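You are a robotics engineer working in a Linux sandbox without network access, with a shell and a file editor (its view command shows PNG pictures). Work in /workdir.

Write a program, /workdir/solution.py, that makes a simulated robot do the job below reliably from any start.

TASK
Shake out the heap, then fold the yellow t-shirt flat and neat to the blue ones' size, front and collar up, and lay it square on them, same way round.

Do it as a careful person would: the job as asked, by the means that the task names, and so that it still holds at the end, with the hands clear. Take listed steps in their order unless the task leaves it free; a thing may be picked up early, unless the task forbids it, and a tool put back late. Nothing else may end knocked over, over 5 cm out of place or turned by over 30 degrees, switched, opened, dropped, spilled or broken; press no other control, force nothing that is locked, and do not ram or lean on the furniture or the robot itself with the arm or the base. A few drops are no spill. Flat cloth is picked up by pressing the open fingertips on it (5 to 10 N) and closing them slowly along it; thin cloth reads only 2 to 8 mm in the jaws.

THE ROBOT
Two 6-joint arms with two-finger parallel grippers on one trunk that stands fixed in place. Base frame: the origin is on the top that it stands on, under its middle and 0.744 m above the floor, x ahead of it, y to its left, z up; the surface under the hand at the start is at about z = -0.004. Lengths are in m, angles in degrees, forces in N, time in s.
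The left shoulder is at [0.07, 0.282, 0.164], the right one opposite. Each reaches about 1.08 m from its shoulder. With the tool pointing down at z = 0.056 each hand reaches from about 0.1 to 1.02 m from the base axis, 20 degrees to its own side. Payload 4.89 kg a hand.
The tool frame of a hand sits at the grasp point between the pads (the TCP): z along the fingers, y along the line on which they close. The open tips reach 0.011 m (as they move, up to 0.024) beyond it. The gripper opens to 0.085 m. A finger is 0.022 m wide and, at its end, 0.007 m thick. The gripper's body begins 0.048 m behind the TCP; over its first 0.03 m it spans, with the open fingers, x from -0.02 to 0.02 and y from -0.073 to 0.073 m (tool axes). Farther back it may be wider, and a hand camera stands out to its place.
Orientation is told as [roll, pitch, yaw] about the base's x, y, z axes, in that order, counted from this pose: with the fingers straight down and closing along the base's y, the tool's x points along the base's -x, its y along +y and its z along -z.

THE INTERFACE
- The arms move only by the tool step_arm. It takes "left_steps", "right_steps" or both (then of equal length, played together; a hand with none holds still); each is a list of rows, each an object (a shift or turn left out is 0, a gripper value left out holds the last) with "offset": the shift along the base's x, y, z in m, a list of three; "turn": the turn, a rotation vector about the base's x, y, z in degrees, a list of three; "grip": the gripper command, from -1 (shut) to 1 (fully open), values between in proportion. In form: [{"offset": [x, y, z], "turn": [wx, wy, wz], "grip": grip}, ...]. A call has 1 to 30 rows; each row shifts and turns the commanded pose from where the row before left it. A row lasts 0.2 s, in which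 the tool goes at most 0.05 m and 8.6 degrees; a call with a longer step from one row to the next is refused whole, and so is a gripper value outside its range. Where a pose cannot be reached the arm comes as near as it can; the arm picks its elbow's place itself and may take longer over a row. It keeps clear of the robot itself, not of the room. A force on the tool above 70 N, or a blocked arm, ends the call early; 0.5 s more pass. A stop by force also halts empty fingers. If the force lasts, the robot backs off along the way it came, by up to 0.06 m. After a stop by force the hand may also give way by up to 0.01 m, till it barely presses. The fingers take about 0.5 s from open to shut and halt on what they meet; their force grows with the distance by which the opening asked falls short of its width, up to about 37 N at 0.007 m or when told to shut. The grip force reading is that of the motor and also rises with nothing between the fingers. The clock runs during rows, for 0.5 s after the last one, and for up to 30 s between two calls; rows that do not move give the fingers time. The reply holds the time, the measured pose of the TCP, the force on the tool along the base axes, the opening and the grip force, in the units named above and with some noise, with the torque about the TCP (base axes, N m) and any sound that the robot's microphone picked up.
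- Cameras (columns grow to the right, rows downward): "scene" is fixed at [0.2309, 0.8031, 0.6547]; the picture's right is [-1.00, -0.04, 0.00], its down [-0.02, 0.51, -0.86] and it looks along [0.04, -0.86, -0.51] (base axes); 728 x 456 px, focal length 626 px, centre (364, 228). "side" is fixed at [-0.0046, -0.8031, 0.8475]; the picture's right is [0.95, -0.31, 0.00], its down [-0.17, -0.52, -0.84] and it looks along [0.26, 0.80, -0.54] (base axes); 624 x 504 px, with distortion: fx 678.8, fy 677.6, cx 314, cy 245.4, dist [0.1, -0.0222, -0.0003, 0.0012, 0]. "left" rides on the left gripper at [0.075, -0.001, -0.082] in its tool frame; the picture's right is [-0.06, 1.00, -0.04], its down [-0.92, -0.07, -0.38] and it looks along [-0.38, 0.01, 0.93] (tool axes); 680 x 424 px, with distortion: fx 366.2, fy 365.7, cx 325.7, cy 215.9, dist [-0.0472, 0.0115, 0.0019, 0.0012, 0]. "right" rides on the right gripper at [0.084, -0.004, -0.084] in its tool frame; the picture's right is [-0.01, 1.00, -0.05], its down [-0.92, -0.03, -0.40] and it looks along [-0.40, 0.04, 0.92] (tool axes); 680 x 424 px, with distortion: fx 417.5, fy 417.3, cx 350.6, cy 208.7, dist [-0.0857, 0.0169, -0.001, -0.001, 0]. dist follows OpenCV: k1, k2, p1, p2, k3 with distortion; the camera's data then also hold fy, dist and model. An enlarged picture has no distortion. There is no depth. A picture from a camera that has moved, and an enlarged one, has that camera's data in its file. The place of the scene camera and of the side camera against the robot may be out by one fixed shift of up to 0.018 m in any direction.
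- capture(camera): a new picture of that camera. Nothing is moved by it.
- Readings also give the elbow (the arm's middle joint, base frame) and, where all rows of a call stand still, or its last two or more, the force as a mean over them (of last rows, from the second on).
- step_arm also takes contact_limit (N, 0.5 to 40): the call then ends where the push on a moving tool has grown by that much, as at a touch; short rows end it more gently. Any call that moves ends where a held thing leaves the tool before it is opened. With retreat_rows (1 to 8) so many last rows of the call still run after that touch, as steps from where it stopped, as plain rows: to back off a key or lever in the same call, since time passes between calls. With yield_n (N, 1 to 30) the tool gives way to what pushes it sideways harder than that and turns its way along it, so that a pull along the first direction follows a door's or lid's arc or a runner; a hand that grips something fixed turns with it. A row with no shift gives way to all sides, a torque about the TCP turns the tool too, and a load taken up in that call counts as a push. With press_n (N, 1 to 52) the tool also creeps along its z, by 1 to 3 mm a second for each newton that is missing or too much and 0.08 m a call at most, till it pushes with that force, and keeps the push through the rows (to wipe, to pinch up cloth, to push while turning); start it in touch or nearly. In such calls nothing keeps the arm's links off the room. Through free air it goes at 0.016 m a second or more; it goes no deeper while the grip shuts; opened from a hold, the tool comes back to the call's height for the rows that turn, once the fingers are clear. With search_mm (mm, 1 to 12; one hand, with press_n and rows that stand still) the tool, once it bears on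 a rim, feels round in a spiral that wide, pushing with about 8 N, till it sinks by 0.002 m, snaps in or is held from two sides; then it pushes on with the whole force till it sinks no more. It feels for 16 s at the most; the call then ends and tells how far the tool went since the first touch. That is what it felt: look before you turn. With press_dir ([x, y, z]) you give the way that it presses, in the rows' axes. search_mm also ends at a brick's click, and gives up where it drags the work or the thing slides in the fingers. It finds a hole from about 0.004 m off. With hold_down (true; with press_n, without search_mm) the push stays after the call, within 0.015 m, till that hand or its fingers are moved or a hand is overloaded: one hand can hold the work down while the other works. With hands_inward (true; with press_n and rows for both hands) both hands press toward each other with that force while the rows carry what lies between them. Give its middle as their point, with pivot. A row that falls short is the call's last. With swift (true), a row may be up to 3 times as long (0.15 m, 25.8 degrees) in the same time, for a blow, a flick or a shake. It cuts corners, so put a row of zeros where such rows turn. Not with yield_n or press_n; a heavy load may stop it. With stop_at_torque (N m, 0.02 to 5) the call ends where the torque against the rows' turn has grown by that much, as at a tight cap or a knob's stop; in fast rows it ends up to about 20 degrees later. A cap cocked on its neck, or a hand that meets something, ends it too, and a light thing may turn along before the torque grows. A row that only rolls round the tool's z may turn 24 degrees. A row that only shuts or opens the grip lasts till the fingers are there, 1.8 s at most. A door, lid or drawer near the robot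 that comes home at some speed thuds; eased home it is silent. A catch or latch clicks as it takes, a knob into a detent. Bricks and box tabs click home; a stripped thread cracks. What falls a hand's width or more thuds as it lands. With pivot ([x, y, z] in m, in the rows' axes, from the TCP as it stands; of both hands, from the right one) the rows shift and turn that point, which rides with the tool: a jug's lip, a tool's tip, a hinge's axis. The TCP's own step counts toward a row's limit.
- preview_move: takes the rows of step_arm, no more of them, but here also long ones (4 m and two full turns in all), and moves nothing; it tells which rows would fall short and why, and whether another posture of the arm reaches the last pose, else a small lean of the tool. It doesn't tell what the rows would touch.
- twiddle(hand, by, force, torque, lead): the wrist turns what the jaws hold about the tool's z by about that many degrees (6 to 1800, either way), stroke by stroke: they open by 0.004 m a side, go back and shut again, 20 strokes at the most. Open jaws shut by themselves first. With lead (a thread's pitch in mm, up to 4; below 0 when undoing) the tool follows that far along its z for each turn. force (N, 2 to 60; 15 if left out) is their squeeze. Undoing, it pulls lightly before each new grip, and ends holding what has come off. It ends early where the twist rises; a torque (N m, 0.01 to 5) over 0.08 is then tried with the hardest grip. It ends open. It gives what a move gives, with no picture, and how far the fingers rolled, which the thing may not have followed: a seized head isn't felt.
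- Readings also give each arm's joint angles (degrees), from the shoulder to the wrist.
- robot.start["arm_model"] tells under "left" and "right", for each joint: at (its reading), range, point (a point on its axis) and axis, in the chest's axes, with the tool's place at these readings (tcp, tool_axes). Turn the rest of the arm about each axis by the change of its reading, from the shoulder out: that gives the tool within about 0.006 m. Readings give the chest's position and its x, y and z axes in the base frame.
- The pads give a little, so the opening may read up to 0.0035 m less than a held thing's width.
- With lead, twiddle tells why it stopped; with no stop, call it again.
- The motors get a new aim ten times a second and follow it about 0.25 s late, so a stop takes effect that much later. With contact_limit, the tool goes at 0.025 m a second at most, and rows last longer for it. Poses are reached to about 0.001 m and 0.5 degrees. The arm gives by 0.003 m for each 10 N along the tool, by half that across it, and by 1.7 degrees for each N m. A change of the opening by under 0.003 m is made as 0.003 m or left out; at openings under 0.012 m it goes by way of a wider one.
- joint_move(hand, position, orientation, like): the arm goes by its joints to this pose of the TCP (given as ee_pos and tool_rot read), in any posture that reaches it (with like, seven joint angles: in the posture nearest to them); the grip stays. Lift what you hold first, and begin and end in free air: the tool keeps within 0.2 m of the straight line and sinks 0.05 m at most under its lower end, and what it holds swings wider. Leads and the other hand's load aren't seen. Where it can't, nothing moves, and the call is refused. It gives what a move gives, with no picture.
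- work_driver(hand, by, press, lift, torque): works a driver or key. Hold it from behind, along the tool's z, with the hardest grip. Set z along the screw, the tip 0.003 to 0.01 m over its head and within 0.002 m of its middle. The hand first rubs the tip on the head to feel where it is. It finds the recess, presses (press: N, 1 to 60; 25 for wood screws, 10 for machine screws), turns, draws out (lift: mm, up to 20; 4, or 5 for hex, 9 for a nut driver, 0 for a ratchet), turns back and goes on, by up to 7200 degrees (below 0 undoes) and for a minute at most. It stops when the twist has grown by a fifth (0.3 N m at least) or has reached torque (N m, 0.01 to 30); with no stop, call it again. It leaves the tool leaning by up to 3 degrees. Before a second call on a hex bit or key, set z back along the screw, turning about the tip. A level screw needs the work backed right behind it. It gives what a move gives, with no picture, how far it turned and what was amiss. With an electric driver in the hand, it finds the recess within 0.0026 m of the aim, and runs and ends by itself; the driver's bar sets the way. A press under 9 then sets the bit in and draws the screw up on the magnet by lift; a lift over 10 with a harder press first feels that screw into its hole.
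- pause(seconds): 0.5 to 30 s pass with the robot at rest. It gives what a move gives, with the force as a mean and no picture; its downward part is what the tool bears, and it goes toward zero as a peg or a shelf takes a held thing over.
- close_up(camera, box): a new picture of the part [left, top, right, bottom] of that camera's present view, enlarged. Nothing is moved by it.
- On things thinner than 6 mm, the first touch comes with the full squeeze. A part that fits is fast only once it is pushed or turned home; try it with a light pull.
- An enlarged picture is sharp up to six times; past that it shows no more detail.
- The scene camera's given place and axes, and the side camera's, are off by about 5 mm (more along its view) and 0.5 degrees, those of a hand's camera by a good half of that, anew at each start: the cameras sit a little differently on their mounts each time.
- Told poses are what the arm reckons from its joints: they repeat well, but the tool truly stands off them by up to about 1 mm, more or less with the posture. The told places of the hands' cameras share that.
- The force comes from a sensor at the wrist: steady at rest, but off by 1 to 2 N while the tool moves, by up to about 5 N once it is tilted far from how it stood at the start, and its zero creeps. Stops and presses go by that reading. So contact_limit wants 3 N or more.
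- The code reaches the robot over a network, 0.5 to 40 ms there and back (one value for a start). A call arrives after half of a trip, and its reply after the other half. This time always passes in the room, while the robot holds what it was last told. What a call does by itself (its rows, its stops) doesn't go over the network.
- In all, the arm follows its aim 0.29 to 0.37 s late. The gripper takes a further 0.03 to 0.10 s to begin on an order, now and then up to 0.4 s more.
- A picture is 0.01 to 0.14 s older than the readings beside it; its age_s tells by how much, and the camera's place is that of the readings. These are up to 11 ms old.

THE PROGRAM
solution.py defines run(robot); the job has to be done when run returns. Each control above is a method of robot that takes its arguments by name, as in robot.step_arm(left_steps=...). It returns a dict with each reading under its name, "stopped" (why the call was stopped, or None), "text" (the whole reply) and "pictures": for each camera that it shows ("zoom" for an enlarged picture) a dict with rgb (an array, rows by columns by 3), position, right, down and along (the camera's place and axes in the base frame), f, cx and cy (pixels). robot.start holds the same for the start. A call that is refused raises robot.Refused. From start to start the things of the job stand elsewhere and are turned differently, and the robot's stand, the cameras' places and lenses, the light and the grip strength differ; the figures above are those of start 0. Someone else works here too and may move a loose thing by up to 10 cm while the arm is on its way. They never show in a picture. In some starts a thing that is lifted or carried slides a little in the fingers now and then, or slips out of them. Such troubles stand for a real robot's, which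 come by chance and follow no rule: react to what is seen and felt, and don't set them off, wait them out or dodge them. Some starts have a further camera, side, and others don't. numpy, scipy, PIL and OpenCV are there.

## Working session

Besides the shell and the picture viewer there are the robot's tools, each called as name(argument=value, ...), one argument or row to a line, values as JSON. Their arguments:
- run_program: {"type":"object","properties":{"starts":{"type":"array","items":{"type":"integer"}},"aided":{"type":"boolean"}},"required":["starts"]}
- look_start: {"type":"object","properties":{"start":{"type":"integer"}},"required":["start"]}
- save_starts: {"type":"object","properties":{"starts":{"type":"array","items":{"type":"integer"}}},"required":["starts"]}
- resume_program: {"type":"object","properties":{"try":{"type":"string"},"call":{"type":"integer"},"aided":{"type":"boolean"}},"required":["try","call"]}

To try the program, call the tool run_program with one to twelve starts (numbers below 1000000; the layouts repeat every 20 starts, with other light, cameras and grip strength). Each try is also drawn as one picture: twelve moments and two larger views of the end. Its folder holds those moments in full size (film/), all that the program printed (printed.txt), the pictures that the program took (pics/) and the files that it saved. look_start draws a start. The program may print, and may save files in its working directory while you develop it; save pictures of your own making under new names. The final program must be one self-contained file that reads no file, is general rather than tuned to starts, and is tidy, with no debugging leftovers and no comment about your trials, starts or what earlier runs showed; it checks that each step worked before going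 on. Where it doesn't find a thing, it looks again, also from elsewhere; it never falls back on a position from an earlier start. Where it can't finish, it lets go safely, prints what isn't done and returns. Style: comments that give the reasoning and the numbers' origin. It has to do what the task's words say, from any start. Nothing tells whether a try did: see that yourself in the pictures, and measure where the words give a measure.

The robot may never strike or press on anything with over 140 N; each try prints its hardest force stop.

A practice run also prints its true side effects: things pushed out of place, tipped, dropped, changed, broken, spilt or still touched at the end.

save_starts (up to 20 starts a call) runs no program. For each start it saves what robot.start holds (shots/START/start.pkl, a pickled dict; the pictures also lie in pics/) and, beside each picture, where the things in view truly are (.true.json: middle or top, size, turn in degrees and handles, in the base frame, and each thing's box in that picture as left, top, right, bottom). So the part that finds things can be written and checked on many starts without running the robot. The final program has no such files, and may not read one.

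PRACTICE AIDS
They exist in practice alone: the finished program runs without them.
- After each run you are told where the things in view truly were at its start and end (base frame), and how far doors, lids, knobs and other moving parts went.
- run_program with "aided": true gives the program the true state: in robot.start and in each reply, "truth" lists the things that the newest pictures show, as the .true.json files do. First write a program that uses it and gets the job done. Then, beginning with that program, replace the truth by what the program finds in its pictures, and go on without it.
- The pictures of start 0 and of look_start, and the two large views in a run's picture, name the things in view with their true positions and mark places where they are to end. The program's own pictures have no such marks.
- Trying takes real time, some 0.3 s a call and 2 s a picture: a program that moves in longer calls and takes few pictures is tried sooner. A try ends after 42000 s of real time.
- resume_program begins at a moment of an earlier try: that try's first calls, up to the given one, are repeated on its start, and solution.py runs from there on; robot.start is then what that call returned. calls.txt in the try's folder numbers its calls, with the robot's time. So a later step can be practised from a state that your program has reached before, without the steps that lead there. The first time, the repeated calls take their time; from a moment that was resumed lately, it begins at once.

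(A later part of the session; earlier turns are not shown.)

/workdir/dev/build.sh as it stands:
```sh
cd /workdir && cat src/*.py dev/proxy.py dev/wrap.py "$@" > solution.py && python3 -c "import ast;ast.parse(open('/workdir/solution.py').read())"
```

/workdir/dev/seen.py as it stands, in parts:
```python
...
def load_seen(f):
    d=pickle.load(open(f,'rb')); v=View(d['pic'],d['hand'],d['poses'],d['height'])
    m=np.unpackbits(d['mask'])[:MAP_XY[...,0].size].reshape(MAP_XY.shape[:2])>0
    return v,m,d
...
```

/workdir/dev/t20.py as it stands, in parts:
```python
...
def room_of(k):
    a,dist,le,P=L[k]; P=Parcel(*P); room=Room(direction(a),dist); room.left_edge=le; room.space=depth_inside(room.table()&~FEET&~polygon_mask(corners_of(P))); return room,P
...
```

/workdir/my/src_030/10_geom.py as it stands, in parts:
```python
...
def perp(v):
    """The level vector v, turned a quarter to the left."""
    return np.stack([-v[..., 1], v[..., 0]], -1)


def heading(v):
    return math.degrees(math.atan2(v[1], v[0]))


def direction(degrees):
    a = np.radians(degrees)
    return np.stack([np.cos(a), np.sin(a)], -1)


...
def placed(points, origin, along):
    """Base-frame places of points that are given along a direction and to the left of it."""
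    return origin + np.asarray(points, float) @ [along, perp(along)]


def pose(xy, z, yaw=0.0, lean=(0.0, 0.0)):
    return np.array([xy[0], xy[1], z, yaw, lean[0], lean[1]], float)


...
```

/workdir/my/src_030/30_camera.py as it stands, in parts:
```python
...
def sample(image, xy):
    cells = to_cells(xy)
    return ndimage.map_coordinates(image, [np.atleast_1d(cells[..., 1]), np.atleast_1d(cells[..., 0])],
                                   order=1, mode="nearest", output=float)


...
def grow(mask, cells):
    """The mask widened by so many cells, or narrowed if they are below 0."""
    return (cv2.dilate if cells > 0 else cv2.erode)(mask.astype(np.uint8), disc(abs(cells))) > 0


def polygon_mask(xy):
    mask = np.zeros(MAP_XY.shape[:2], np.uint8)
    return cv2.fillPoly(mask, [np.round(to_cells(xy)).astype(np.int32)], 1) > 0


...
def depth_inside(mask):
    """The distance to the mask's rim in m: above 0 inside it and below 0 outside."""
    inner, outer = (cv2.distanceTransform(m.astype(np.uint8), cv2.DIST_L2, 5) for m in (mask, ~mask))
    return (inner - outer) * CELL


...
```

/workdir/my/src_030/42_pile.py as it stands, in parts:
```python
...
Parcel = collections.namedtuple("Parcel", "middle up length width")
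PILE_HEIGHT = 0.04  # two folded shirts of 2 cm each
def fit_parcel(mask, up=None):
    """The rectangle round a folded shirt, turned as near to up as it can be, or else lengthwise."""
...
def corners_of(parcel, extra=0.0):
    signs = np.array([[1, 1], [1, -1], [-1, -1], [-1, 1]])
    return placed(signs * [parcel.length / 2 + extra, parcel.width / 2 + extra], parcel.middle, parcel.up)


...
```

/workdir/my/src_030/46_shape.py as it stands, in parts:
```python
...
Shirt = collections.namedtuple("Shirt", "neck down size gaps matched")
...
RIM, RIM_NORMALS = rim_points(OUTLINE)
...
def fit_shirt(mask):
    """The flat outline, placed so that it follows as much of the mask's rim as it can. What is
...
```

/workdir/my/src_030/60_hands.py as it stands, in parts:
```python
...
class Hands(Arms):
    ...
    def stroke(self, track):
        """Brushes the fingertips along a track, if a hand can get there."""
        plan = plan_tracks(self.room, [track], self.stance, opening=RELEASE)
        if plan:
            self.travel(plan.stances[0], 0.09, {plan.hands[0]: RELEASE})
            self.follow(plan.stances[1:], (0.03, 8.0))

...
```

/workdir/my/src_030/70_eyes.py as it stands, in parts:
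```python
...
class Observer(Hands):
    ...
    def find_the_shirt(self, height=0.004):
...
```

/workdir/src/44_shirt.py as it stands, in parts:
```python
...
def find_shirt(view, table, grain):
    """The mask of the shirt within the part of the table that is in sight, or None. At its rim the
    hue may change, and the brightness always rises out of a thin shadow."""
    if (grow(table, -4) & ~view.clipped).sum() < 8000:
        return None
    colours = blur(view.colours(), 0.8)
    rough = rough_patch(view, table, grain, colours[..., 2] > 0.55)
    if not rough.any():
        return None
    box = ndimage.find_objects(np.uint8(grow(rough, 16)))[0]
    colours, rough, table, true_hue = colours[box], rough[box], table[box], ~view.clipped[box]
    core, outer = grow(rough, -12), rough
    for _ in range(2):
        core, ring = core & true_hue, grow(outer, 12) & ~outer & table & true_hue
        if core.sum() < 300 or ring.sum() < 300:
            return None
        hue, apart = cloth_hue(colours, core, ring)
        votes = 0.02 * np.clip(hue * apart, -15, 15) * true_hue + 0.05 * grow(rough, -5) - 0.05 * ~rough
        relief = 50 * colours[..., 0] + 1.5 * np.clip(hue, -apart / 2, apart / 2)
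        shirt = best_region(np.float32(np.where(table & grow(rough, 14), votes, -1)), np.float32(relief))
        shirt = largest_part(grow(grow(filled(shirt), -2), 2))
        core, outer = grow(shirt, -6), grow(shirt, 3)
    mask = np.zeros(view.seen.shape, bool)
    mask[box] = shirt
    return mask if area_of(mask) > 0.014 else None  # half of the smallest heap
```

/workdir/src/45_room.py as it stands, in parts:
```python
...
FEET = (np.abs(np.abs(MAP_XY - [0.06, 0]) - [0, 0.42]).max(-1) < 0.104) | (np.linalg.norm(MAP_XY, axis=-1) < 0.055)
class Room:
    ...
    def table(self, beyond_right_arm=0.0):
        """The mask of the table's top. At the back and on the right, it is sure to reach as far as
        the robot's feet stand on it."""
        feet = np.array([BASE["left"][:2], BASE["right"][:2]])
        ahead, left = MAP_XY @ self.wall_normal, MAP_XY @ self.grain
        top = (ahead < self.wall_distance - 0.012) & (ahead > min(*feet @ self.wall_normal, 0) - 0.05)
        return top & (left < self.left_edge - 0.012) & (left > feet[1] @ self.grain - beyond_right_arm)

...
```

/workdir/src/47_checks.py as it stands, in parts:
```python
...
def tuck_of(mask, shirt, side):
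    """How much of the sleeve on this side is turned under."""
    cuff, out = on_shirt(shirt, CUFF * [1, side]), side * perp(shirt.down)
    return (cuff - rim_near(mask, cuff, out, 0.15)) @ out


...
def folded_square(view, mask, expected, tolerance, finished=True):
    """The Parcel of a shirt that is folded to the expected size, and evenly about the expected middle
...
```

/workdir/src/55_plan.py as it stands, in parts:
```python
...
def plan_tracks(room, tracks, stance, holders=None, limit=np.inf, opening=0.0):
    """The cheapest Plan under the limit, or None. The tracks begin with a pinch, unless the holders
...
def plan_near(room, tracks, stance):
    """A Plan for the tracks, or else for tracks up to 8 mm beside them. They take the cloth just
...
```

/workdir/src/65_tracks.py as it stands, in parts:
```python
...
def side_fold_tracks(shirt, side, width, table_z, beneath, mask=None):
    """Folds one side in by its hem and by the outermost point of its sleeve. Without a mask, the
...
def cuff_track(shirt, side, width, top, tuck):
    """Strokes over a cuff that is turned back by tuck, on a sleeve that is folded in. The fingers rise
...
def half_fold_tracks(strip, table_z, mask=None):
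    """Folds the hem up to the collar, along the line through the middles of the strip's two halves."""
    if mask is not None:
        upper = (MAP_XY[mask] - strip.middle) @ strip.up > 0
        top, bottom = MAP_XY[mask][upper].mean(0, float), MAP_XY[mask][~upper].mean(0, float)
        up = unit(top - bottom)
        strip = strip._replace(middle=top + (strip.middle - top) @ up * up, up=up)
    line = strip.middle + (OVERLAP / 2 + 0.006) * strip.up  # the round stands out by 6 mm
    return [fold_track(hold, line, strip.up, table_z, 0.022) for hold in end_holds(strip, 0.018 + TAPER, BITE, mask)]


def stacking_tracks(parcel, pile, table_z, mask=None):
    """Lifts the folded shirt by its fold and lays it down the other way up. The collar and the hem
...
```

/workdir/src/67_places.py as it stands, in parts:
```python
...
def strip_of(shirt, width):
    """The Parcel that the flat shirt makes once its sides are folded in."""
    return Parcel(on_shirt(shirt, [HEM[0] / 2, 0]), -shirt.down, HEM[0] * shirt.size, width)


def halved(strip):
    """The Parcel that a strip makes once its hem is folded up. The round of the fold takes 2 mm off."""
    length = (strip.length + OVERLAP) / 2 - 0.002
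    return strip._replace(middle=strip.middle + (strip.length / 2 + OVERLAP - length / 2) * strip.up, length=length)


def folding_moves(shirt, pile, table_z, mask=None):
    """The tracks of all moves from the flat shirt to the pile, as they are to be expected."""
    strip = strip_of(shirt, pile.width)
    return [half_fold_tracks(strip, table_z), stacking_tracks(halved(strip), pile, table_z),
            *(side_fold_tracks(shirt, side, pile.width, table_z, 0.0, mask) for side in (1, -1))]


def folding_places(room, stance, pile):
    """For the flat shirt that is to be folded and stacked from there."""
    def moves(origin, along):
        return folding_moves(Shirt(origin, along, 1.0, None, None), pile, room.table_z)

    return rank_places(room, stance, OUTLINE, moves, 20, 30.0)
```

View /workdir/my/m.png

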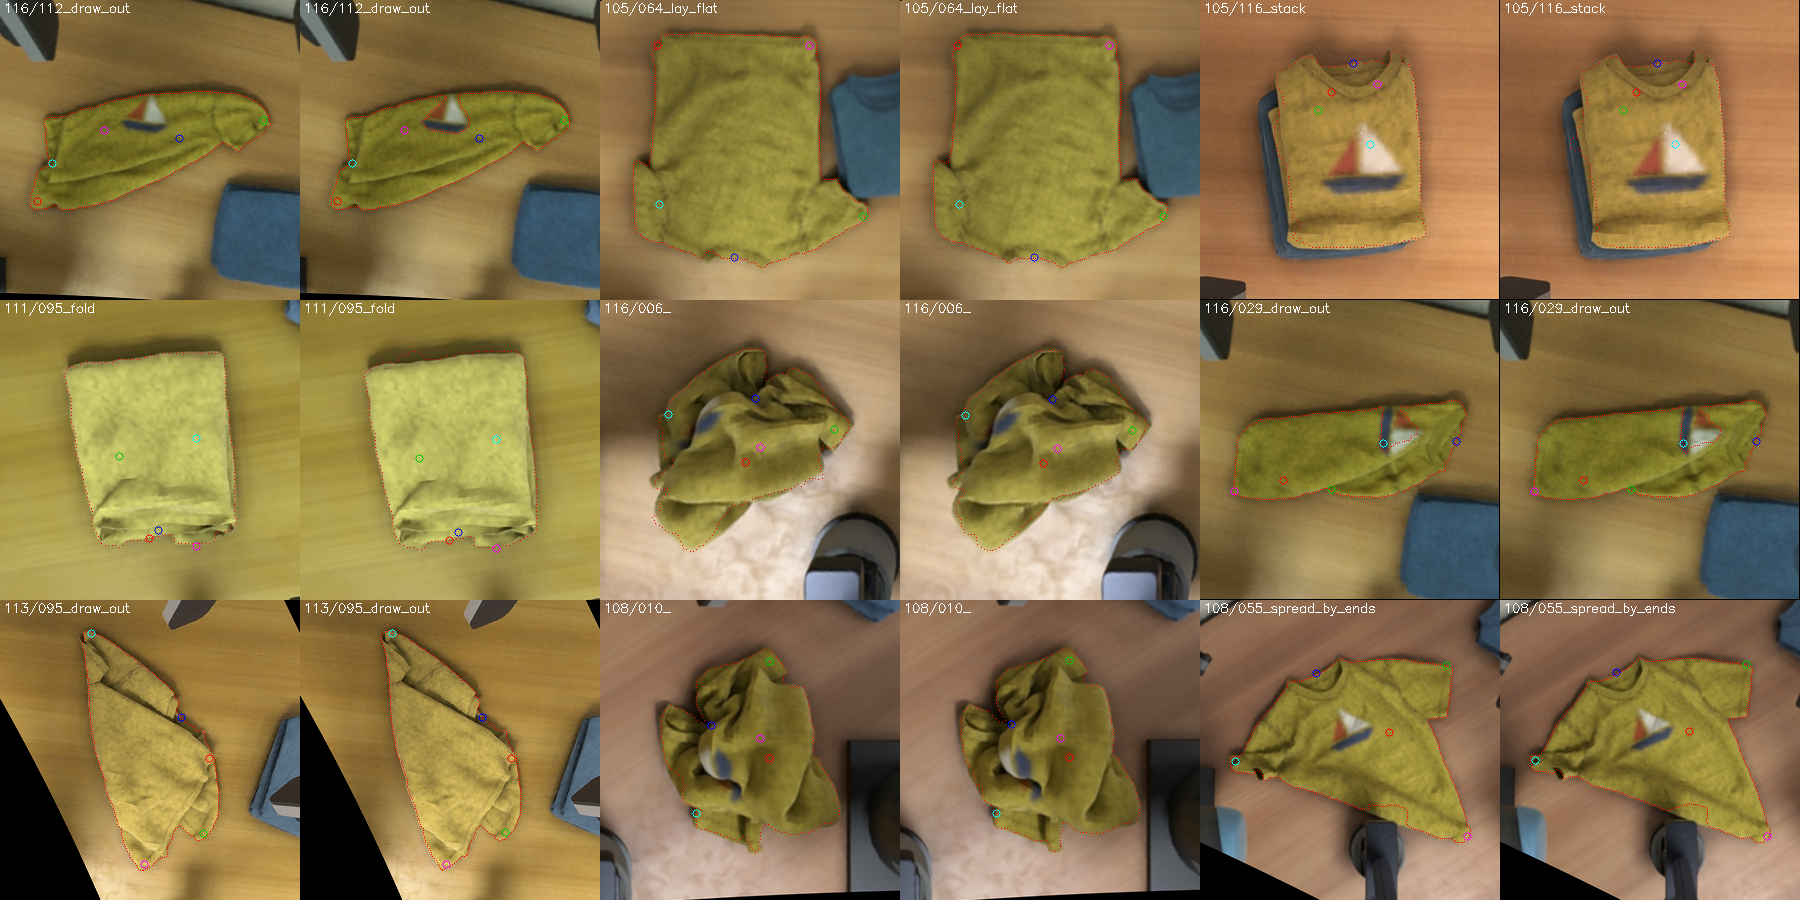

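```bash
cd /workdir && sed -i 's/np.clip(hue \* apart, -15, 15)/np.clip(hue * apart, -6, 6)/' src/44_shirt.py; python3 dev/t40.py runs/030_start1{01,08,11,12,15} | sed 's/|.*cuffs/cuffs/' | cut -c1-120; python3 - <<'E'
import pickle,glob
d=pickle.load(open(sorted(glob.glob('/workdir/runs/030_start111/cap_*stack*'))[-1],'rb'))
for t in d['truth']: print(t)
E
```

```text
runs/030_start101 pile w/2 86 size 1.013
   _127 l  cuffs [ 118. -140.  104.  224.] z 49
   _136 l  cuffs [ 118. -140.  109.  -70.] z 33
   _145 l  cuffs [116.  57. 110. -65.] z 32
   _152 l  cuffs [107.  63. 110. -65.] z 42
runs/030_start108 pile w/2 86 size 1.012
   _066 l  cuffs [ 118. -183.   84.  237.] z 37
   _074 l  cuffs [ 118. -183.  101.  -69.] z 34
   _084 r  cuffs [111.  55. 101. -69.] z 44
   _092 r  cuffs [106.  58. 101. -70.] z 40
runs/030_start111 pile w/2 86 size 0.974
   _068 l  cuffs [  96. -165.   98.  167.] z 27
   _077 l  cuffs [  96. -165.  104.  -53.] z 41
   _086 l  cuffs [ 92.  45. 102. -44.] z 40
   _088 l  cuffs [ 92.  45. 102. -44.] z 40
   _095 l  cuffs [ 94.  42. 107. -46.] z 38
runs/030_start112 pile w/2 90 size 1.014
   _076 l  cuffs [ 110. -222.  106.  125.] z 29
   _086 l  cuffs [ 111. -220.  110.  -55.] z 39
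   _096 l  cuffs [125.  58. 118. -38.] z 40
   _103 r  cuffs [121.  56. 120. -42.] z 38
runs/030_start115 pile w/2 89 size 1.01
   _066 l  cuffs [ 107. -182.   94.  141.] z 30
   _075 l  cuffs [ 107. -182.   95.  -27.] z 30
   _084 l  cuffs [110.  54.  96. -23.] z 27
   _091 l  cuffs [110.  52.  96. -25.] z 40
{'name': 'yellow t-shirt', 'centre': [0.541, -0.221, 0.047], 'corners': [[0.622, -0.331, 0.054], [0.674, -0.179, 0.042], [0.48, -0.11, 0.06], [0.431, -0.269, 0.051]], 'top_z': 0.07, 'own_corners': [[0.628, -0.213, 0.04], [0.611, -0.31, 0.039], [0.587, -0.196, 0.051], [0.557, -0.265, 0.057]], 'lies_open': 0.27, 'neck': [0.65, -0.243, 0.036]}
{'name': 'folded blue t-shirt', 'centre': [0.544, -0.222, 0.024], 'corners': [[0.605, -0.335, 0.029], [0.653, -0.155, 0.031], [0.452, -0.127, 0.027], [0.415, -0.262, 0.026]], 'top_z': 0.035}
{'name': 'folded blue t-shirt', 'centre': [0.539, -0.215, 0.004], 'corners': [[0.595, -0.33, 0.011], [0.651, -0.153, 0.012], [0.452, -0.116, 0.008], [0.409, -0.248, 0.007]], 'top_z': 0.014}
```

```bash
cd /workdir && cat > dev/pat.py <<'E'

_oblique = oblique
def oblique(b, robot, xy, z, tag, n=2):
    _oblique(b, robot, xy, z, tag, n)
    P = b.pile; top = fit_parcel(polygon_mask(b.shirt_area), P.up); z0 = b.room.table_z + PILE_HEIGHT; track = []
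    for x, y in ((-top.length / 2 + 0.02, -0.055), (-top.length / 2 + 0.02, 0), (-top.length / 2 + 0.02, 0.055), (0.01, 0.04), (0.01, -0.04)):
        track += [pose(placed([x, y], top.middle, top.up), z0 + h, heading(top.up)) for h in (0.045, 0.008, 0.008, 0.045)]
    robot.tag = 'pat'; b.stroke(track + track[-1:])
    b.find_the_shirt(PILE_HEIGHT + 0.02); _oblique(b, robot, xy, z, 'obp', n)
E
cat > dev/t49.py <<'E'
# folding places in mixed layouts: the room of one, the pile of another
exec(open('/workdir/dev/t20.py').read().split("def job")[0])
def job(n):
    rng=np.random.default_rng(n)
    while True:
        i,j,k=rng.choice(sorted(L),3); room,_=room_of(i); r2,P=room_of(j); r3,Q=room_of(k)
        mid=(room.wall_distance-(r2.wall_distance-P.middle@r2.wall_normal))*room.wall_normal+(room.left_edge-(r2.left_edge-P.middle@r2.grain))*room.grain
        P=P._replace(middle=mid,up=direction(heading(Q.up)-heading(r3.wall_normal)+heading(room.wall_normal)))
        if not (grow(FEET,10)&polygon_mask(corners_of(P))).any(): break
    room.space=depth_inside(room.table()&~FEET&~polygon_mask(corners_of(P)))
    t=time.process_time(); R=folding_places(room,st,P); out=f'{n} ({i},{j},{k}) pile {np.round(P.middle,2)} {heading(P.up):.0f} cpu {time.process_time()-t:.0f} n {len(R)}'
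    for p in R[:1]:
        c=lambda o,al:[(lambda q: round(q.cost) if q else 99)(plan_tracks(room,tr,st)) for tr in folding_moves(Shirt(o,al,1.0,None,None),P,0)]
        ok=np.mean([np.array(c(p.origin+0.012*rng.normal(size=2),direction(heading(p.along)+3*rng.normal())))<99 for _ in range(8)],0)
        out+=f' | {p.cost:.0f} {np.round(p.origin,2)} {heading(p.along):.0f} gap {sample(room.space,placed(RIM,p.origin,p.along)).min():.3f} {c(p.origin,p.along)} {np.round(ok,1)}'
    return out
if __name__=='__main__':
    with Pool(2) as p:
        for o in p.imap(job,[int(a) for a in sys.argv[1:]]): print(o,flush=True)
E
sed -i 's/if ONCE: Folder.work = .*/if ONCE:\n        def work(self):\n            self.insist(self.survey, 3, 300)\n            self.fold_and_check()\n        Folder.work = work/' dev/wrap.py
sh dev/build.sh dev/res.py dev/pat.py && timeout 400 python3 dev/fake.py 2 70; tail -5 /tmp/fake_start1/log.txt | cut -c1-200
cat > /tmp/t.py <<'E'
exec(open('/workdir/dev/seen.py').read().split("if __name__")[0])
v,m,d=load_seen('runs/030_start112/seen_076_yellow_lay_flat.pkl'); room=room_of(d); P=Parcel(*d['pile']); s=fit_shirt(m)
for side in (1,-1):
    t=tuck_of(m,s,side); print(t); ax=np.array([s.down,perp(s.down)]).T
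    for tr in side_fold_tracks(s,side,P.width,0,0.009,m)+[np.array(cuff_track(s,side,P.width,0.014,t))]: print(np.c_[(tr[:,:2]-s.neck)@ax,tr[:,2]].T)
v,m,d=load_seen('runs/030_start112/seen_096_yellow_fold.pkl'); st=folded_square(v,m,strip_of(s,P.width),0.018,False); print(st,halved(st))
for tr in half_fold_tracks(st,0,m): print(np.c_[(tr[:,:2]-s.neck)@ax,tr[:,2]].T)
print(plan_near(room,half_fold_tracks(st,0,m),d['stance']).cost,plan_near(room,stacking_tracks(halved(st),P,0),d['stance']).cost)
E
python3 /tmp/t.py
```

```text
[    8   72.3 #59] == draw_out [0.5, 0.866] cpu 0.1
[    8   74.2 #60]   7r swift=True l:[0.4195,0.0389,0.4547] F[0.0,0.0,0.0] o85.0 r:[0.5532,-0.3329,0.3996] F[0.0,0.0,0.0] o85.0 
[    9   74.2 #61]   cap left draw_out
[    9   74.2 #61] TIME LIMIT
[    9   74.2 #61] END
0.07499999999999994
[[ 0.408  0.408  0.408  0.408  0.408  0.408  0.408]
 [ 0.153  0.131  0.109  0.07   0.042  0.028  0.008]
 [-0.002 -0.001  0.045  0.056  0.036  0.014  0.017]]
[[ 0.122  0.122  0.122  0.122  0.122  0.122  0.122]
 [ 0.177  0.155  0.126  0.075  0.037  0.018 -0.001]
 [-0.002 -0.001  0.054  0.068  0.043  0.023  0.026]]
[[ 0.106  0.106  0.106  0.106]
 [ 0.076  0.076  0.011 -0.049]
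 [ 0.059  0.014  0.014  0.03 ]]
0.010999999999999873
[[ 0.408  0.408  0.408  0.408  0.408  0.408  0.408]
 [-0.158 -0.136 -0.112 -0.069 -0.038 -0.023 -0.003]
 [-0.002 -0.001  0.048  0.06   0.038  0.014  0.017]]
[[ 0.116  0.116  0.116  0.116  0.116  0.116  0.116]
 [-0.243 -0.221 -0.166 -0.068  0.009  0.048  0.068]
 [-0.002 -0.001  0.09   0.118  0.07   0.023  0.026]]
[[0.106 0.106 0.106 0.106]
 [0.052 0.052 0.053 0.113]
 [0.059 0.014 0.014 0.03 ]]
Parcel(middle=array([0.39 , 0.097]), up=array([-0.998,  0.07 ]), length=np.float64(0.436594283114784), width=np.float64(0.18334785467073692)) Parcel(middle=array([0.266, 0.105]), up=array([-0.998,  0.07 ]), length=np.float64(0.225297141557392), width=np.float64(0.18334785467073692))
[[ 0.433  0.41   0.327  0.182  0.067  0.009 -0.012]
 [-0.067 -0.067 -0.066 -0.065 -0.064 -0.064 -0.063]
 [-0.002 -0.001  0.136  0.177  0.105  0.022  0.025]]
[[ 0.434  0.411  0.328  0.183  0.068  0.01  -0.01 ]
 [ 0.066  0.066  0.067  0.068  0.069  0.07   0.07 ]
 [-0.002 -0.001  0.136  0.177  0.105  0.022  0.025]]
23.205207617117836 1.7926883409603174
```

```bash
cd /workdir && sed -i 's/# the round stands out by 6 mm/# the round takes up 12 mm of cloth/' src/65_tracks.py && sh dev/build.sh dev/res.py dev/pat.py && rm -rf my/src_031 && cp -r src my/src_031 && (nohup nice -n 19 python3 dev/t49.py $(seq 0 79) > my/t49.txt 2>&1 &)
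```

```text
(no output)
```

run_program(
  starts=[120,121,122,123,124,127,128,129,134,137,138,139],
  aided=true,
)

```text
start 120: the program ran to its end; ended at 393 s after 180 calls; force stops 0; side effects: none; picture: runs/031_start120/film.png
truly, at the start (base frame, m): yellow t-shirt middle [0.184, 0.101, 0.026], its own corners (two of the hem, then the upper outer ends) [[0.154, 0.086, 0.004], [0.18, 0.083, -0.003], [0.253, 0.024, -0.003], [0.144, 0.197, -0.003]], the middle of its top edge [0.225, 0.124, -0.002], 22% lying open; folded blue t-shirt middle [0.311, -0.333, 0.026]
truly, at the end (base frame, m): yellow t-shirt middle [0.396, -0.039, 0.008], its own corners (two of the hem, then the upper outer ends) [[0.413, 0.157, -0.002], [0.651, 0.043, 0.007], [0.376, 0.045, 0.004], [0.208, -0.058, -0.001]], the middle of its top edge [0.245, -0.152, 0.003], 52% lying open; folded blue t-shirt middle [0.311, -0.333, 0.026]; folded blue t-shirt middle [0.306, -0.326, 0.006]

start 121: the program ran to its end; ended at 398 s after 191 calls; force stops 1, the hardest at 101 N; side effects: none; picture: runs/031_start121/film.png
truly, at the start (base frame, m): yellow t-shirt middle [0.038, 0.154, 0.025], its own corners (two of the hem, then the upper outer ends) [[0.013, 0.132, 0.003], [0.039, 0.135, -0.004], [0.125, 0.096, -0.005], [-0.024, 0.237, -0.004]], the middle of its top edge [0.073, 0.186, -0.004], 22% lying open; folded blue t-shirt middle [0.368, -0.078, 0.024]; folded blue t-shirt middle [0.366, -0.07, 0.004]
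truly, at the end (base frame, m): yellow t-shirt middle [0.242, 0.229, 0.0], its own corners (two of the hem, then the upper outer ends) [[0.219, 0.162, -0.003], [-0.016, 0.215, 0.001], [0.244, -0.011, -0.001], [0.399, 0.441, 0.002]], the middle of its top edge [0.411, 0.188, -0.004], 70% lying open; folded blue t-shirt middle [0.369, -0.074, 0.024]; folded blue t-shirt middle [0.366, -0.07, 0.004]
Trying again: stopped in row 4 (left hand): the force on the tool passed its limit at 101 N (the readings are from after the stop); the commanded pose is now the measured one

start 122: the program ran to its end; ended at 386 s after 191 calls; force stops 0; side effects: none; picture: runs/031_start122/film.png
truly, at the start (base frame, m): yellow t-shirt middle [0.254, -0.08, 0.028], its own corners (two of the hem, then the upper outer ends) [[0.224, -0.097, 0.006], [0.251, -0.099, -0.001], [0.326, -0.156, -0.001], [0.21, 0.014, -0.001]], the middle of its top edge [0.294, -0.056, 0.0], 21% lying open; folded blue t-shirt middle [0.467, -0.372, 0.028]; folded blue t-shirt middle [0.465, -0.364, 0.008]
truly, at the end (base frame, m): yellow t-shirt middle [0.418, 0.078, 0.006], its own corners (two of the hem, then the upper outer ends) [[0.474, 0.291, 0.01], [0.482, 0.28, 0.013], [0.332, -0.023, 0.011], [0.443, -0.034, 0.012]], the middle of its top edge [0.352, -0.107, 0.0], 48% lying open
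Trying again: something sticks out of the folded shirt
Trying again: something sticks out of the folded shirt

start 123: the program ran to its end; ended at 356 s after 169 calls; force stops 0; side effects: none; picture: runs/031_start123/film.png
truly, at the start (base frame, m): yellow t-shirt middle [0.151, -0.04, 0.024], its own corners (two of the hem, then the upper outer ends) [[0.118, -0.049, 0.002], [0.143, -0.058, -0.005], [0.201, -0.131, -0.005], [0.133, 0.062, -0.004]], the middle of its top edge [0.196, -0.027, -0.004], 21% lying open; folded blue t-shirt middle [0.411, -0.348, 0.024]; folded blue t-shirt middle [0.404, -0.343, 0.004]
truly, at the end (base frame, m): yellow t-shirt middle [0.396, -0.349, 0.047], its own corners (two of the hem, then the upper outer ends) [[0.481, -0.308, 0.054], [0.493, -0.38, 0.04], [0.414, -0.295, 0.043], [0.414, -0.388, 0.051]], the middle of its top edge [0.505, -0.337, 0.036], 26% lying open; folded blue t-shirt middle [0.41, -0.348, 0.023]; folded blue t-shirt middle [0.404, -0.343, 0.003]
Trying again: the folded shirt measures 0.284 by 0.175 m, not 0.220 by 0.177 m

start 124: the program ran to its end; ended at 297 s after 147 calls; force stops 0; side effects: none; picture: runs/031_start124/film.png
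truly, at the start (base frame, m): yellow t-shirt middle [0.178, -0.03, 0.023], its own corners (two of the hem, then the upper outer ends) [[0.146, -0.041, 0.001], [0.172, -0.048, -0.006], [0.236, -0.117, -0.007], [0.152, 0.07, -0.006]], the middle of its top edge [0.222, -0.013, -0.006], 21% lying open; folded blue t-shirt middle [0.289, -0.276, 0.022]; folded blue t-shirt middle [0.282, -0.272, 0.002]
truly, at the end (base frame, m): yellow t-shirt middle [0.281, -0.275, 0.044], its own corners (two of the hem, then the upper outer ends) [[0.337, -0.182, 0.042], [0.381, -0.316, 0.037], [0.312, -0.213, 0.047], [0.318, -0.29, 0.04]], the middle of its top edge [0.394, -0.244, 0.034], 28% lying open; folded blue t-shirt middle [0.286, -0.277, 0.021]; folded blue t-shirt middle [0.281, -0.272, 0.002]
Trying again: the folded shirt measures 0.219 by 0.194 m, not 0.207 by 0.176 m
Not done: the shirt doesn't lie neatly folded on the pile: the folded shirt isn't square

start 127: the program ran to its end; ended at 251 s after 113 calls; force stops 0; side effects: none; picture: runs/031_start127/film.png
truly, at the start (base frame, m): yellow t-shirt middle [0.163, -0.066, 0.026], its own corners (two of the hem, then the upper outer ends) [[0.131, -0.074, 0.004], [0.156, -0.083, -0.003], [0.213, -0.157, -0.004], [0.147, 0.036, -0.003]], the middle of its top edge [0.209, -0.053, -0.003], 21% lying open; folded blue t-shirt middle [0.372, -0.418, 0.025]; folded blue t-shirt middle [0.366, -0.411, 0.005]
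truly, at the end (base frame, m): yellow t-shirt middle [0.358, -0.417, 0.046], its own corners (two of the hem, then the upper outer ends) [[0.445, -0.4, 0.044], [0.428, -0.46, 0.05], [0.407, -0.382, 0.056], [0.393, -0.481, 0.046]], the middle of its top edge [0.458, -0.434, 0.037], 27% lying open; folded blue t-shirt middle [0.372, -0.418, 0.024]; folded blue t-shirt middle [0.367, -0.411, 0.005]

start 128: the program ran to its end; ended at 283 s after 132 calls; force stops 0; side effects: none; picture: runs/031_start128/film.png
truly, at the start (base frame, m): yellow t-shirt middle [0.153, -0.19, 0.023], its own corners (two of the hem, then the upper outer ends) [[0.136, -0.219, 0.0], [0.16, -0.208, -0.007], [0.254, -0.219, -0.007], [0.069, -0.131, -0.006]], the middle of its top edge [0.176, -0.149, -0.006], 22% lying open; folded blue t-shirt middle [0.44, -0.317, 0.022]; folded blue t-shirt middle [0.431, -0.319, 0.002]
truly, at the end (base frame, m): yellow t-shirt middle [0.429, -0.328, 0.043], its own corners (two of the hem, then the upper outer ends) [[0.451, -0.221, 0.04], [0.53, -0.278, 0.048], [0.404, -0.304, 0.043], [0.494, -0.342, 0.048]], the middle of its top edge [0.485, -0.236, 0.037], 26% lying open; folded blue t-shirt middle [0.44, -0.317, 0.021]; folded blue t-shirt middle [0.431, -0.319, 0.002]

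start 129: the program ran to its end; ended at 261 s after 121 calls; force stops 0; side effects: none; picture: runs/031_start129/film.png
truly, at the start (base frame, m): yellow t-shirt middle [0.232, 0.018, 0.025], its own corners (two of the hem, then the upper outer ends) [[0.198, 0.013, 0.002], [0.223, 0.002, -0.004], [0.274, -0.077, -0.005], [0.222, 0.122, -0.004]], the middle of its top edge [0.278, 0.028, -0.004], 21% lying open; folded blue t-shirt middle [0.405, -0.255, 0.024]; folded blue t-shirt middle [0.398, -0.251, 0.004]
truly, at the end (base frame, m): yellow t-shirt middle [0.392, -0.254, 0.046], its own corners (two of the hem, then the upper outer ends) [[0.486, -0.193, 0.045], [0.491, -0.273, 0.042], [0.401, -0.177, 0.043], [0.412, -0.28, 0.045]], the middle of its top edge [0.503, -0.232, 0.039], 25% lying open; folded blue t-shirt middle [0.405, -0.255, 0.023]; folded blue t-shirt middle [0.398, -0.251, 0.004]

start 134: the program ran to its end; ended at 394 s after 193 calls; force stops 0; side effects: none; picture: runs/031_start134/film.png
truly, at the start (base frame, m): yellow t-shirt middle [0.197, 0.119, 0.024], its own corners (two of the hem, then the upper outer ends) [[0.165, 0.107, 0.002], [0.191, 0.101, -0.005], [0.256, 0.034, -0.006], [0.168, 0.219, -0.005]], the middle of its top edge [0.24, 0.137, -0.005], 22% lying open; folded blue t-shirt middle [0.326, -0.213, 0.023]; folded blue t-shirt middle [0.332, -0.207, 0.003]
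truly, at the end (base frame, m): yellow t-shirt middle [0.33, -0.207, 0.049], its own corners (two of the hem, then the upper outer ends) [[0.372, -0.302, 0.04], [0.316, -0.306, 0.038], [0.319, -0.202, 0.061], [0.251, -0.234, 0.045]], the middle of its top edge [0.323, -0.322, 0.035], 23% lying open; folded blue t-shirt middle [0.326, -0.213, 0.022]; folded blue t-shirt middle [0.332, -0.207, 0.003]
Trying again: the folded shirt measures 0.246 by 0.198 m, not 0.225 by 0.162 m
Trying again: the folded shirt measures 0.303 by 0.189 m, not 0.225 by 0.162 m

start 137: the program ran to its end; ended at 382 s after 186 calls; force stops 0; side effects: none; picture: runs/031_start137/film.png
truly, at the start (base frame, m): yellow t-shirt middle [0.258, -0.002, 0.028], its own corners (two of the hem, then the upper outer ends) [[0.225, -0.006, 0.006], [0.248, -0.018, -0.001], [0.297, -0.099, -0.001], [0.254, 0.102, -0.001]], the middle of its top edge [0.305, 0.005, -0.001], 21% lying open; folded blue t-shirt middle [0.322, -0.343, 0.027]; folded blue t-shirt middle [0.318, -0.335, 0.007]
truly, at the end (base frame, m): yellow t-shirt middle [0.46, 0.037, 0.009], its own corners (two of the hem, then the upper outer ends) [[0.271, -0.037, 0.002], [0.351, -0.177, -0.001], [0.527, 0.043, 0.007], [0.442, 0.224, 0.009]], the middle of its top edge [0.63, 0.129, 0.013], 59% lying open; folded blue t-shirt middle [0.322, -0.343, 0.027]; folded blue t-shirt middle [0.318, -0.335, 0.007]

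start 138: the program ran to its end; ended at 390 s after 186 calls; force stops 0; side effects: none; picture: runs/031_start138/film.png
truly, at the start (base frame, m): yellow t-shirt middle [0.141, 0.123, 0.026], its own corners (two of the hem, then the upper outer ends) [[0.107, 0.122, 0.004], [0.129, 0.107, -0.003], [0.168, 0.022, -0.003], [0.147, 0.226, -0.003]], the middle of its top edge [0.188, 0.125, -0.003], 21% lying open; folded blue t-shirt middle [0.311, -0.188, 0.026]; folded blue t-shirt middle [0.305, -0.182, 0.005]
truly, at the end (base frame, m): yellow t-shirt middle [0.302, -0.187, 0.048], its own corners (two of the hem, then the upper outer ends) [[0.42, -0.135, 0.048], [0.393, -0.233, 0.048], [0.327, -0.133, 0.055], [0.314, -0.228, 0.051]], the middle of its top edge [0.41, -0.2, 0.039], 25% lying open; folded blue t-shirt middle [0.311, -0.188, 0.025]; folded blue t-shirt middle [0.305, -0.182, 0.005]

start 139: the program ran to its end; ended at 281 s after 132 calls; force stops 0; side effects: none; picture: runs/031_start139/film.png
truly, at the start (base frame, m): yellow t-shirt middle [0.203, 0.072, 0.021], its own corners (two of the hem, then the upper outer ends) [[0.175, 0.054, -0.001], [0.201, 0.053, -0.008], [0.279, 0.0, -0.008], [0.156, 0.164, -0.008]], the middle of its top edge [0.243, 0.098, -0.008], 21% lying open; folded blue t-shirt middle [0.239, -0.193, 0.02]; folded blue t-shirt middle [0.234, -0.185, 0.0]
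truly, at the end (base frame, m): yellow t-shirt middle [0.232, -0.185, 0.044], its own corners (two of the hem, then the upper outer ends) [[0.331, -0.184, 0.032], [0.312, -0.24, 0.042], [0.264, -0.131, 0.044], [0.252, -0.241, 0.045]], the middle of its top edge [0.349, -0.215, 0.032], 25% lying open; folded blue t-shirt middle [0.239, -0.193, 0.02]; folded blue t-shirt middle [0.234, -0.185, 0.0]
Trying again: the arms have no free way to their next place
Not done: the shirt doesn't lie neatly folded on the pile: the arms have no free way to their next place
```

```bash
cd /workdir; for s in 120 121 122 123 124 127 128 129 134 137 138 139; do echo "== $s: $(grep -E '>> |!! |ready_to_fold|pinch False' runs/031_start$s/log.txt | grep -v calibrate | sed -E 's/^\[ *[0-9]+ +([0-9]+)\.[0-9] #([0-9]+)\] //; s/>> draw_out.*/D/; s/>> spread_by_ends.*/S/; s/>> lay_flat.*True/Lh/; s/>> lay_flat.*False/Ls/; s/== ready_to_fold False.*/-/; s/== ready_to_fold True.*/+/; s/>> fold.*/FOLD/; s/>> stack.*/STACK/; s/>> free_the_hands/|/; s/== pinch False.*/miss/; s/!! [a-z_]* (Failed|Missed)\((.{0,28}).*/!(\2)/' | tr '\n' ' ')"; done; grep -n -B14 -A6 "101 N" runs/031_start121/log.txt | cut -c1-260 | head -40; wc -l my/t49.txt
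```

```text
== 120: | D D S - Ls - Ls - Lh - Ls - Lh - Ls - D D S D D S 
== 121: | D D S - Ls - Lh - D D S D S D S D S D !('stopped in row 4 (left hand) !('stopped in row 4 (left hand) | D D S D D S 
== 122: | D D S - Ls + FOLD !('something sticks out of the) !('something sticks out of the) !('something sticks out of the) | D D S D D - S - Ls - Lh + FOLD 
== 123: | D D S D D S D - Ls + FOLD miss miss !('the folded shirt measures 0) STACK 
== 124: | D D S miss !()) S - Ls - Ls + FOLD miss STACK !('the folded shirt measures 0) !('the folded shirt measures 0) !("the folded shirt isn't squa) !("the folded shirt isn't squa) 
== 127: | D D S - Ls + FOLD STACK 
== 128: | D D S - Ls + FOLD miss miss STACK 
== 129: | D D miss !()) D S - Lh + FOLD STACK 
== 134: | D D S - Ls + FOLD !('the folded shirt measures 0) !('the folded shirt measures 0) !('the folded shirt measures 0) | D D S - Lh - Ls + FOLD STACK 
== 137: | D D S - Ls - Lh - Ls - Lh - Ls - Lh - D D S D D miss !()) D S 
== 138: | D D S - D D miss !()) D S - Ls D D S - Lh + FOLD miss STACK 
== 139: | D D S D D S - Ls + FOLD STACK 
184-[ 1784  264.9 #120]   11r swift=True l:[0.369,0.5504,0.557] F[-0.7,0.4,-0.6] o3.6 r:[0.4941,-0.1704,0.2503] F[-0.7,0.2,-0.3] o22.1
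185-[ 1796  266.8 #121]   6r swift=True l:[0.3692,0.551,0.5562] F[-0.9,0.4,-1.3] o3.6 r:[0.494,-0.1704,0.2502] F[-0.3,0.4,0.2] o22.1
186-[ 1822  270.2 #122]   14r swift=True l:[0.2308,0.0408,0.0275] F[-0.9,1.8,-0.8] o3.6 r:[0.4941,-0.1705,0.2502] F[-0.2,0.0,0.1] o22.1
187-[ 1832  271.9 #123]   4r l:[0.2226,0.0066,0.0769] F[-0.7,1.9,-1.8] o21.6 r:[0.4941,-0.1703,0.2502] F[-0.3,0.6,-0.2] o22.1
188-[ 1832  271.9 #123] == draw_out [-0.259, -0.966] cpu 0.2
189-[ 1833  274.0 #124]   7r swift=True l:[0.3463,0.2632,0.4549] F[-1.3,0.7,-1.5] o85.3 r:[0.4941,-0.1706,0.2502] F[0.1,0.3,-0.2] o22.1
190-[ 1834  274.0 #125]   cap left draw_out [[0.341, 0.541, -0.003], [0.255, 0.325, -0.004], [0.244, 0.056, 0.01], [0.378, 0.472, 0.008]] [0.317, 0.27, -0.004] 0.34 0.037
191-[ 1835  274.0 #125] >> spread_by_ends [-0.259, -0.966]
192-[ 1835  274.0 #125] == best_laying [None, None] cpu 0.2
193-[ 1835  274.0 #125] == spread_by_ends None cpu 0.2
194-[ 1835  274.0 #125] >> draw_out [-0.259, -0.966] 0.028
195-[ 1835  274.0 #125] == best_laying [[0.335, ['left'], '<(11, 2, 6)>'], [[[[0.345, 0.551], [0.009, 1.0], 0.028, 0.0]], [0.236, 0.053], [-0.259, -0.966]]] cpu 0.0
196-[ 1837  277.1 #126]   7r swift=True l:[0.3434,0.5464,0.064] F[-0.3,0.5,1.0] o48.3 r:[0.4941,-0.1704,0.2502] F[-0.3,0.1,0.3] o22.1
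197-[ 1842  278.4 #127]   3r l:[0.3437,0.5471,0.0171] F[-2.8,-1.4,12.6] o49.1 r:[0.494,-0.1703,0.2502] F[-0.3,0.1,0.1] o22.1
198:[ 1851  279.6 #128]   5r l:[0.3448,0.5381,0.022] F[1.0,0.9,3.5] o2.3 r:[0.494,-0.1704,0.2502] F[0.0,-0.4,-0.2] o22.1 stops so far: 1, the hardest at 101 N stopped in row 4 (left hand): the force on the tool passed its limit at 101 N (the readings are from 
199:[ 1851  279.6 #128] !! pinch Failed('stopped in row 4 (left hand): the force on the tool passed its limit at 101 N (the readings are from after the stop); the commanded pose is now the measured one')
200:[ 1851  279.6 #128] !! draw_out Failed('stopped in row 4 (left hand): the force on the tool passed its limit at 101 N (the readings are from after the stop); the commanded pose is now the measured one')
201-[ 1851  279.6 #128] >> free_the_hands
202:[ 1858  280.5 #129]   1r l:[0.3449,0.5386,0.0204] F[-2.4,-0.1,7.4] o2.3 r:[0.494,-0.1703,0.2502] F[0.1,-0.1,0.0] o22.1 stops so far: 1, the hardest at 101 N
203:[ 1872  282.6 #130]   1r l:[0.345,0.5385,0.0211] F[-0.2,0.2,-0.1] o44.1 r:[0.494,-0.1703,0.2502] F[-0.1,0.1,0.3] o22.1 stops so far: 1, the hardest at 101 N
204:[ 1877  283.7 #131]   2r l:[0.3448,0.5383,0.0894] F[0.3,0.1,-0.6] o44.1 r:[0.494,-0.1703,0.2502] F[0.0,0.1,0.0] o22.1 stops so far: 1, the hardest at 101 N
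205-[ 1877  283.7 #131] == free_the_hands [0.0, 0.0] cpu 0.0
206:[ 1878  285.6 #132]   6r swift=True l:[0.3533,0.3103,0.3765] F[-1.0,0.1,-1.4] o84.8 r:[0.494,-0.1706,0.2501] F[-0.1,-0.2,0.1] o22.1 stops so far: 1, the hardest at 101 N
207-[ 1878  285.6 #133]   cap left free_the_hands [[0.34, 0.54, -0.003], [0.255, 0.325, -0.004], [0.243, 0.062, 0.009], [0.381, 0.472, 0.007]] [0.318, 0.27, -0.004] 0.35 0.037
208-[ 1879  285.6 #133] >> draw_out [0.0, 0.0] 0.04
209-[ 1879  285.6 #133] == best_laying [[0.335, ['left'], '<(11, 2, 6)>'], [[[[0.228, 0.051], [-0.452, -0.892], 0.04, 0.0]], [0.236, 0.053], [-0.259, -0.966]]] cpu 0.0
210:[ 1881  288.1 #134]   6r swift=True l:[0.2328,0.0602,0.0647] F[0.1,-0.4,0.8] o59.6 r:[0.4938,-0.17,0.2502] F[0.1,0.2,0.4] o22.1 stops so far: 1, the hardest at 101 N
211:[ 1885  289.4 #135]   3r l:[0.2324,0.0605,0.0163] F[-0.9,0.7,6.7] o60.5 r:[0.4939,-0.1702,0.2501] F[-0.2,0.1,0.0] o22.1 stops so far: 1, the hardest at 101 N
212:[ 1898  291.0 #136]   5r l:[0.2457,0.0838,0.0215] F[-1.4,-2.0,9.1] o6.3 r:[0.4939,-0.1701,0.2502] F[0.1,0.2,-0.2] o22.1 stops so far: 1, the hardest at 101 N
213-[ 1898  291.0 #136] == pinch True cpu 0.0
214:[ 1917  293.9 #137]   11r swift=True l:[0.3709,0.5515,0.5569] F[-0.2,0.6,-1.1] o3.6 r:[0.4943,-0.1705,0.25] F[0.1,0.6,-0.2] o22.1 stops so far: 1, the hardest at 101 N
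215:[ 1928  295.8 #138]   6r swift=True l:[0.3706,0.5515,0.5566] F[-0.8,0.4,-1.1] o3.6 r:[0.4941,-0.1706,0.25] F[-0.2,0.2,0.2] o22.1 stops so far: 1, the hardest at 101 N
216:[ 1955  299.3 #139]   14r swift=True l:[0.2324,0.0411,0.0274] F[-0.5,2.1,-1.1] o3.6 r:[0.4941,-0.1708,0.2499] F[0.1,0.1,0.1] o22.1 stops so far: 1, the hardest at 101 N
217:[ 1966  301.0 #140]   4r l:[0.2238,0.0075,0.0771] F[-0.8,1.5,-1.3] o22.5 r:[0.4941,-0.1704,0.25] F[0.0,0.6,0.0] o22.1 stops so far: 1, the hardest at 101 N
218-[ 1966  301.0 #140] == draw_out [-0.259, -0.966] cpu 0.2
219:[ 1967  303.1 #141]   7r swift=True l:[0.3475,0.2643,0.4548] F[-1.0,0.4,-1.9] o85.3 r:[0.4941,-0.1701,0.2501] F[-0.3,0.5,-0.3] o22.1 stops so far: 1, the hardest at 101 N
220-[ 1968  303.1 #142]   cap left draw_out [[0.411, 0.522, -0.003], [0.277, 0.371, 0.006], [0.237, 0.041, 0.01], [0.403, 0.482, 0.004]] [0.284, 0.293, 0.019] 0.32 0.032
221-[ 1969  303.1 #142] >> draw_out [-0.259, -0.966] 0.028
222-[ 1969  303.1 #142] == best_laying [[0.335, ['left'], '<(11, 2, 6)>'], [[[[0.415, 0.521], [0.284, 0.959], 0.028, 0.0]], [0.236, 0.053], [-0.259, -0.966]]] cpu 0.0
223:[ 1971  305.8 #143]   7r swift=True l:[0.4133,0.5172,0.0645] F[-0.4,0.2,0.4] o48.3 r:[0.4941,-0.1703,0.2501] F[0.1,0.6,0.2] o22.1 stops so far: 1, the hardest at 101 N
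80 my/t49.txt
```

```bash
cd /workdir && python3 dev/seen.py 6 0.36 0.85 runs/031_start121/seen_*yellow*
```

```text
(no output)
```

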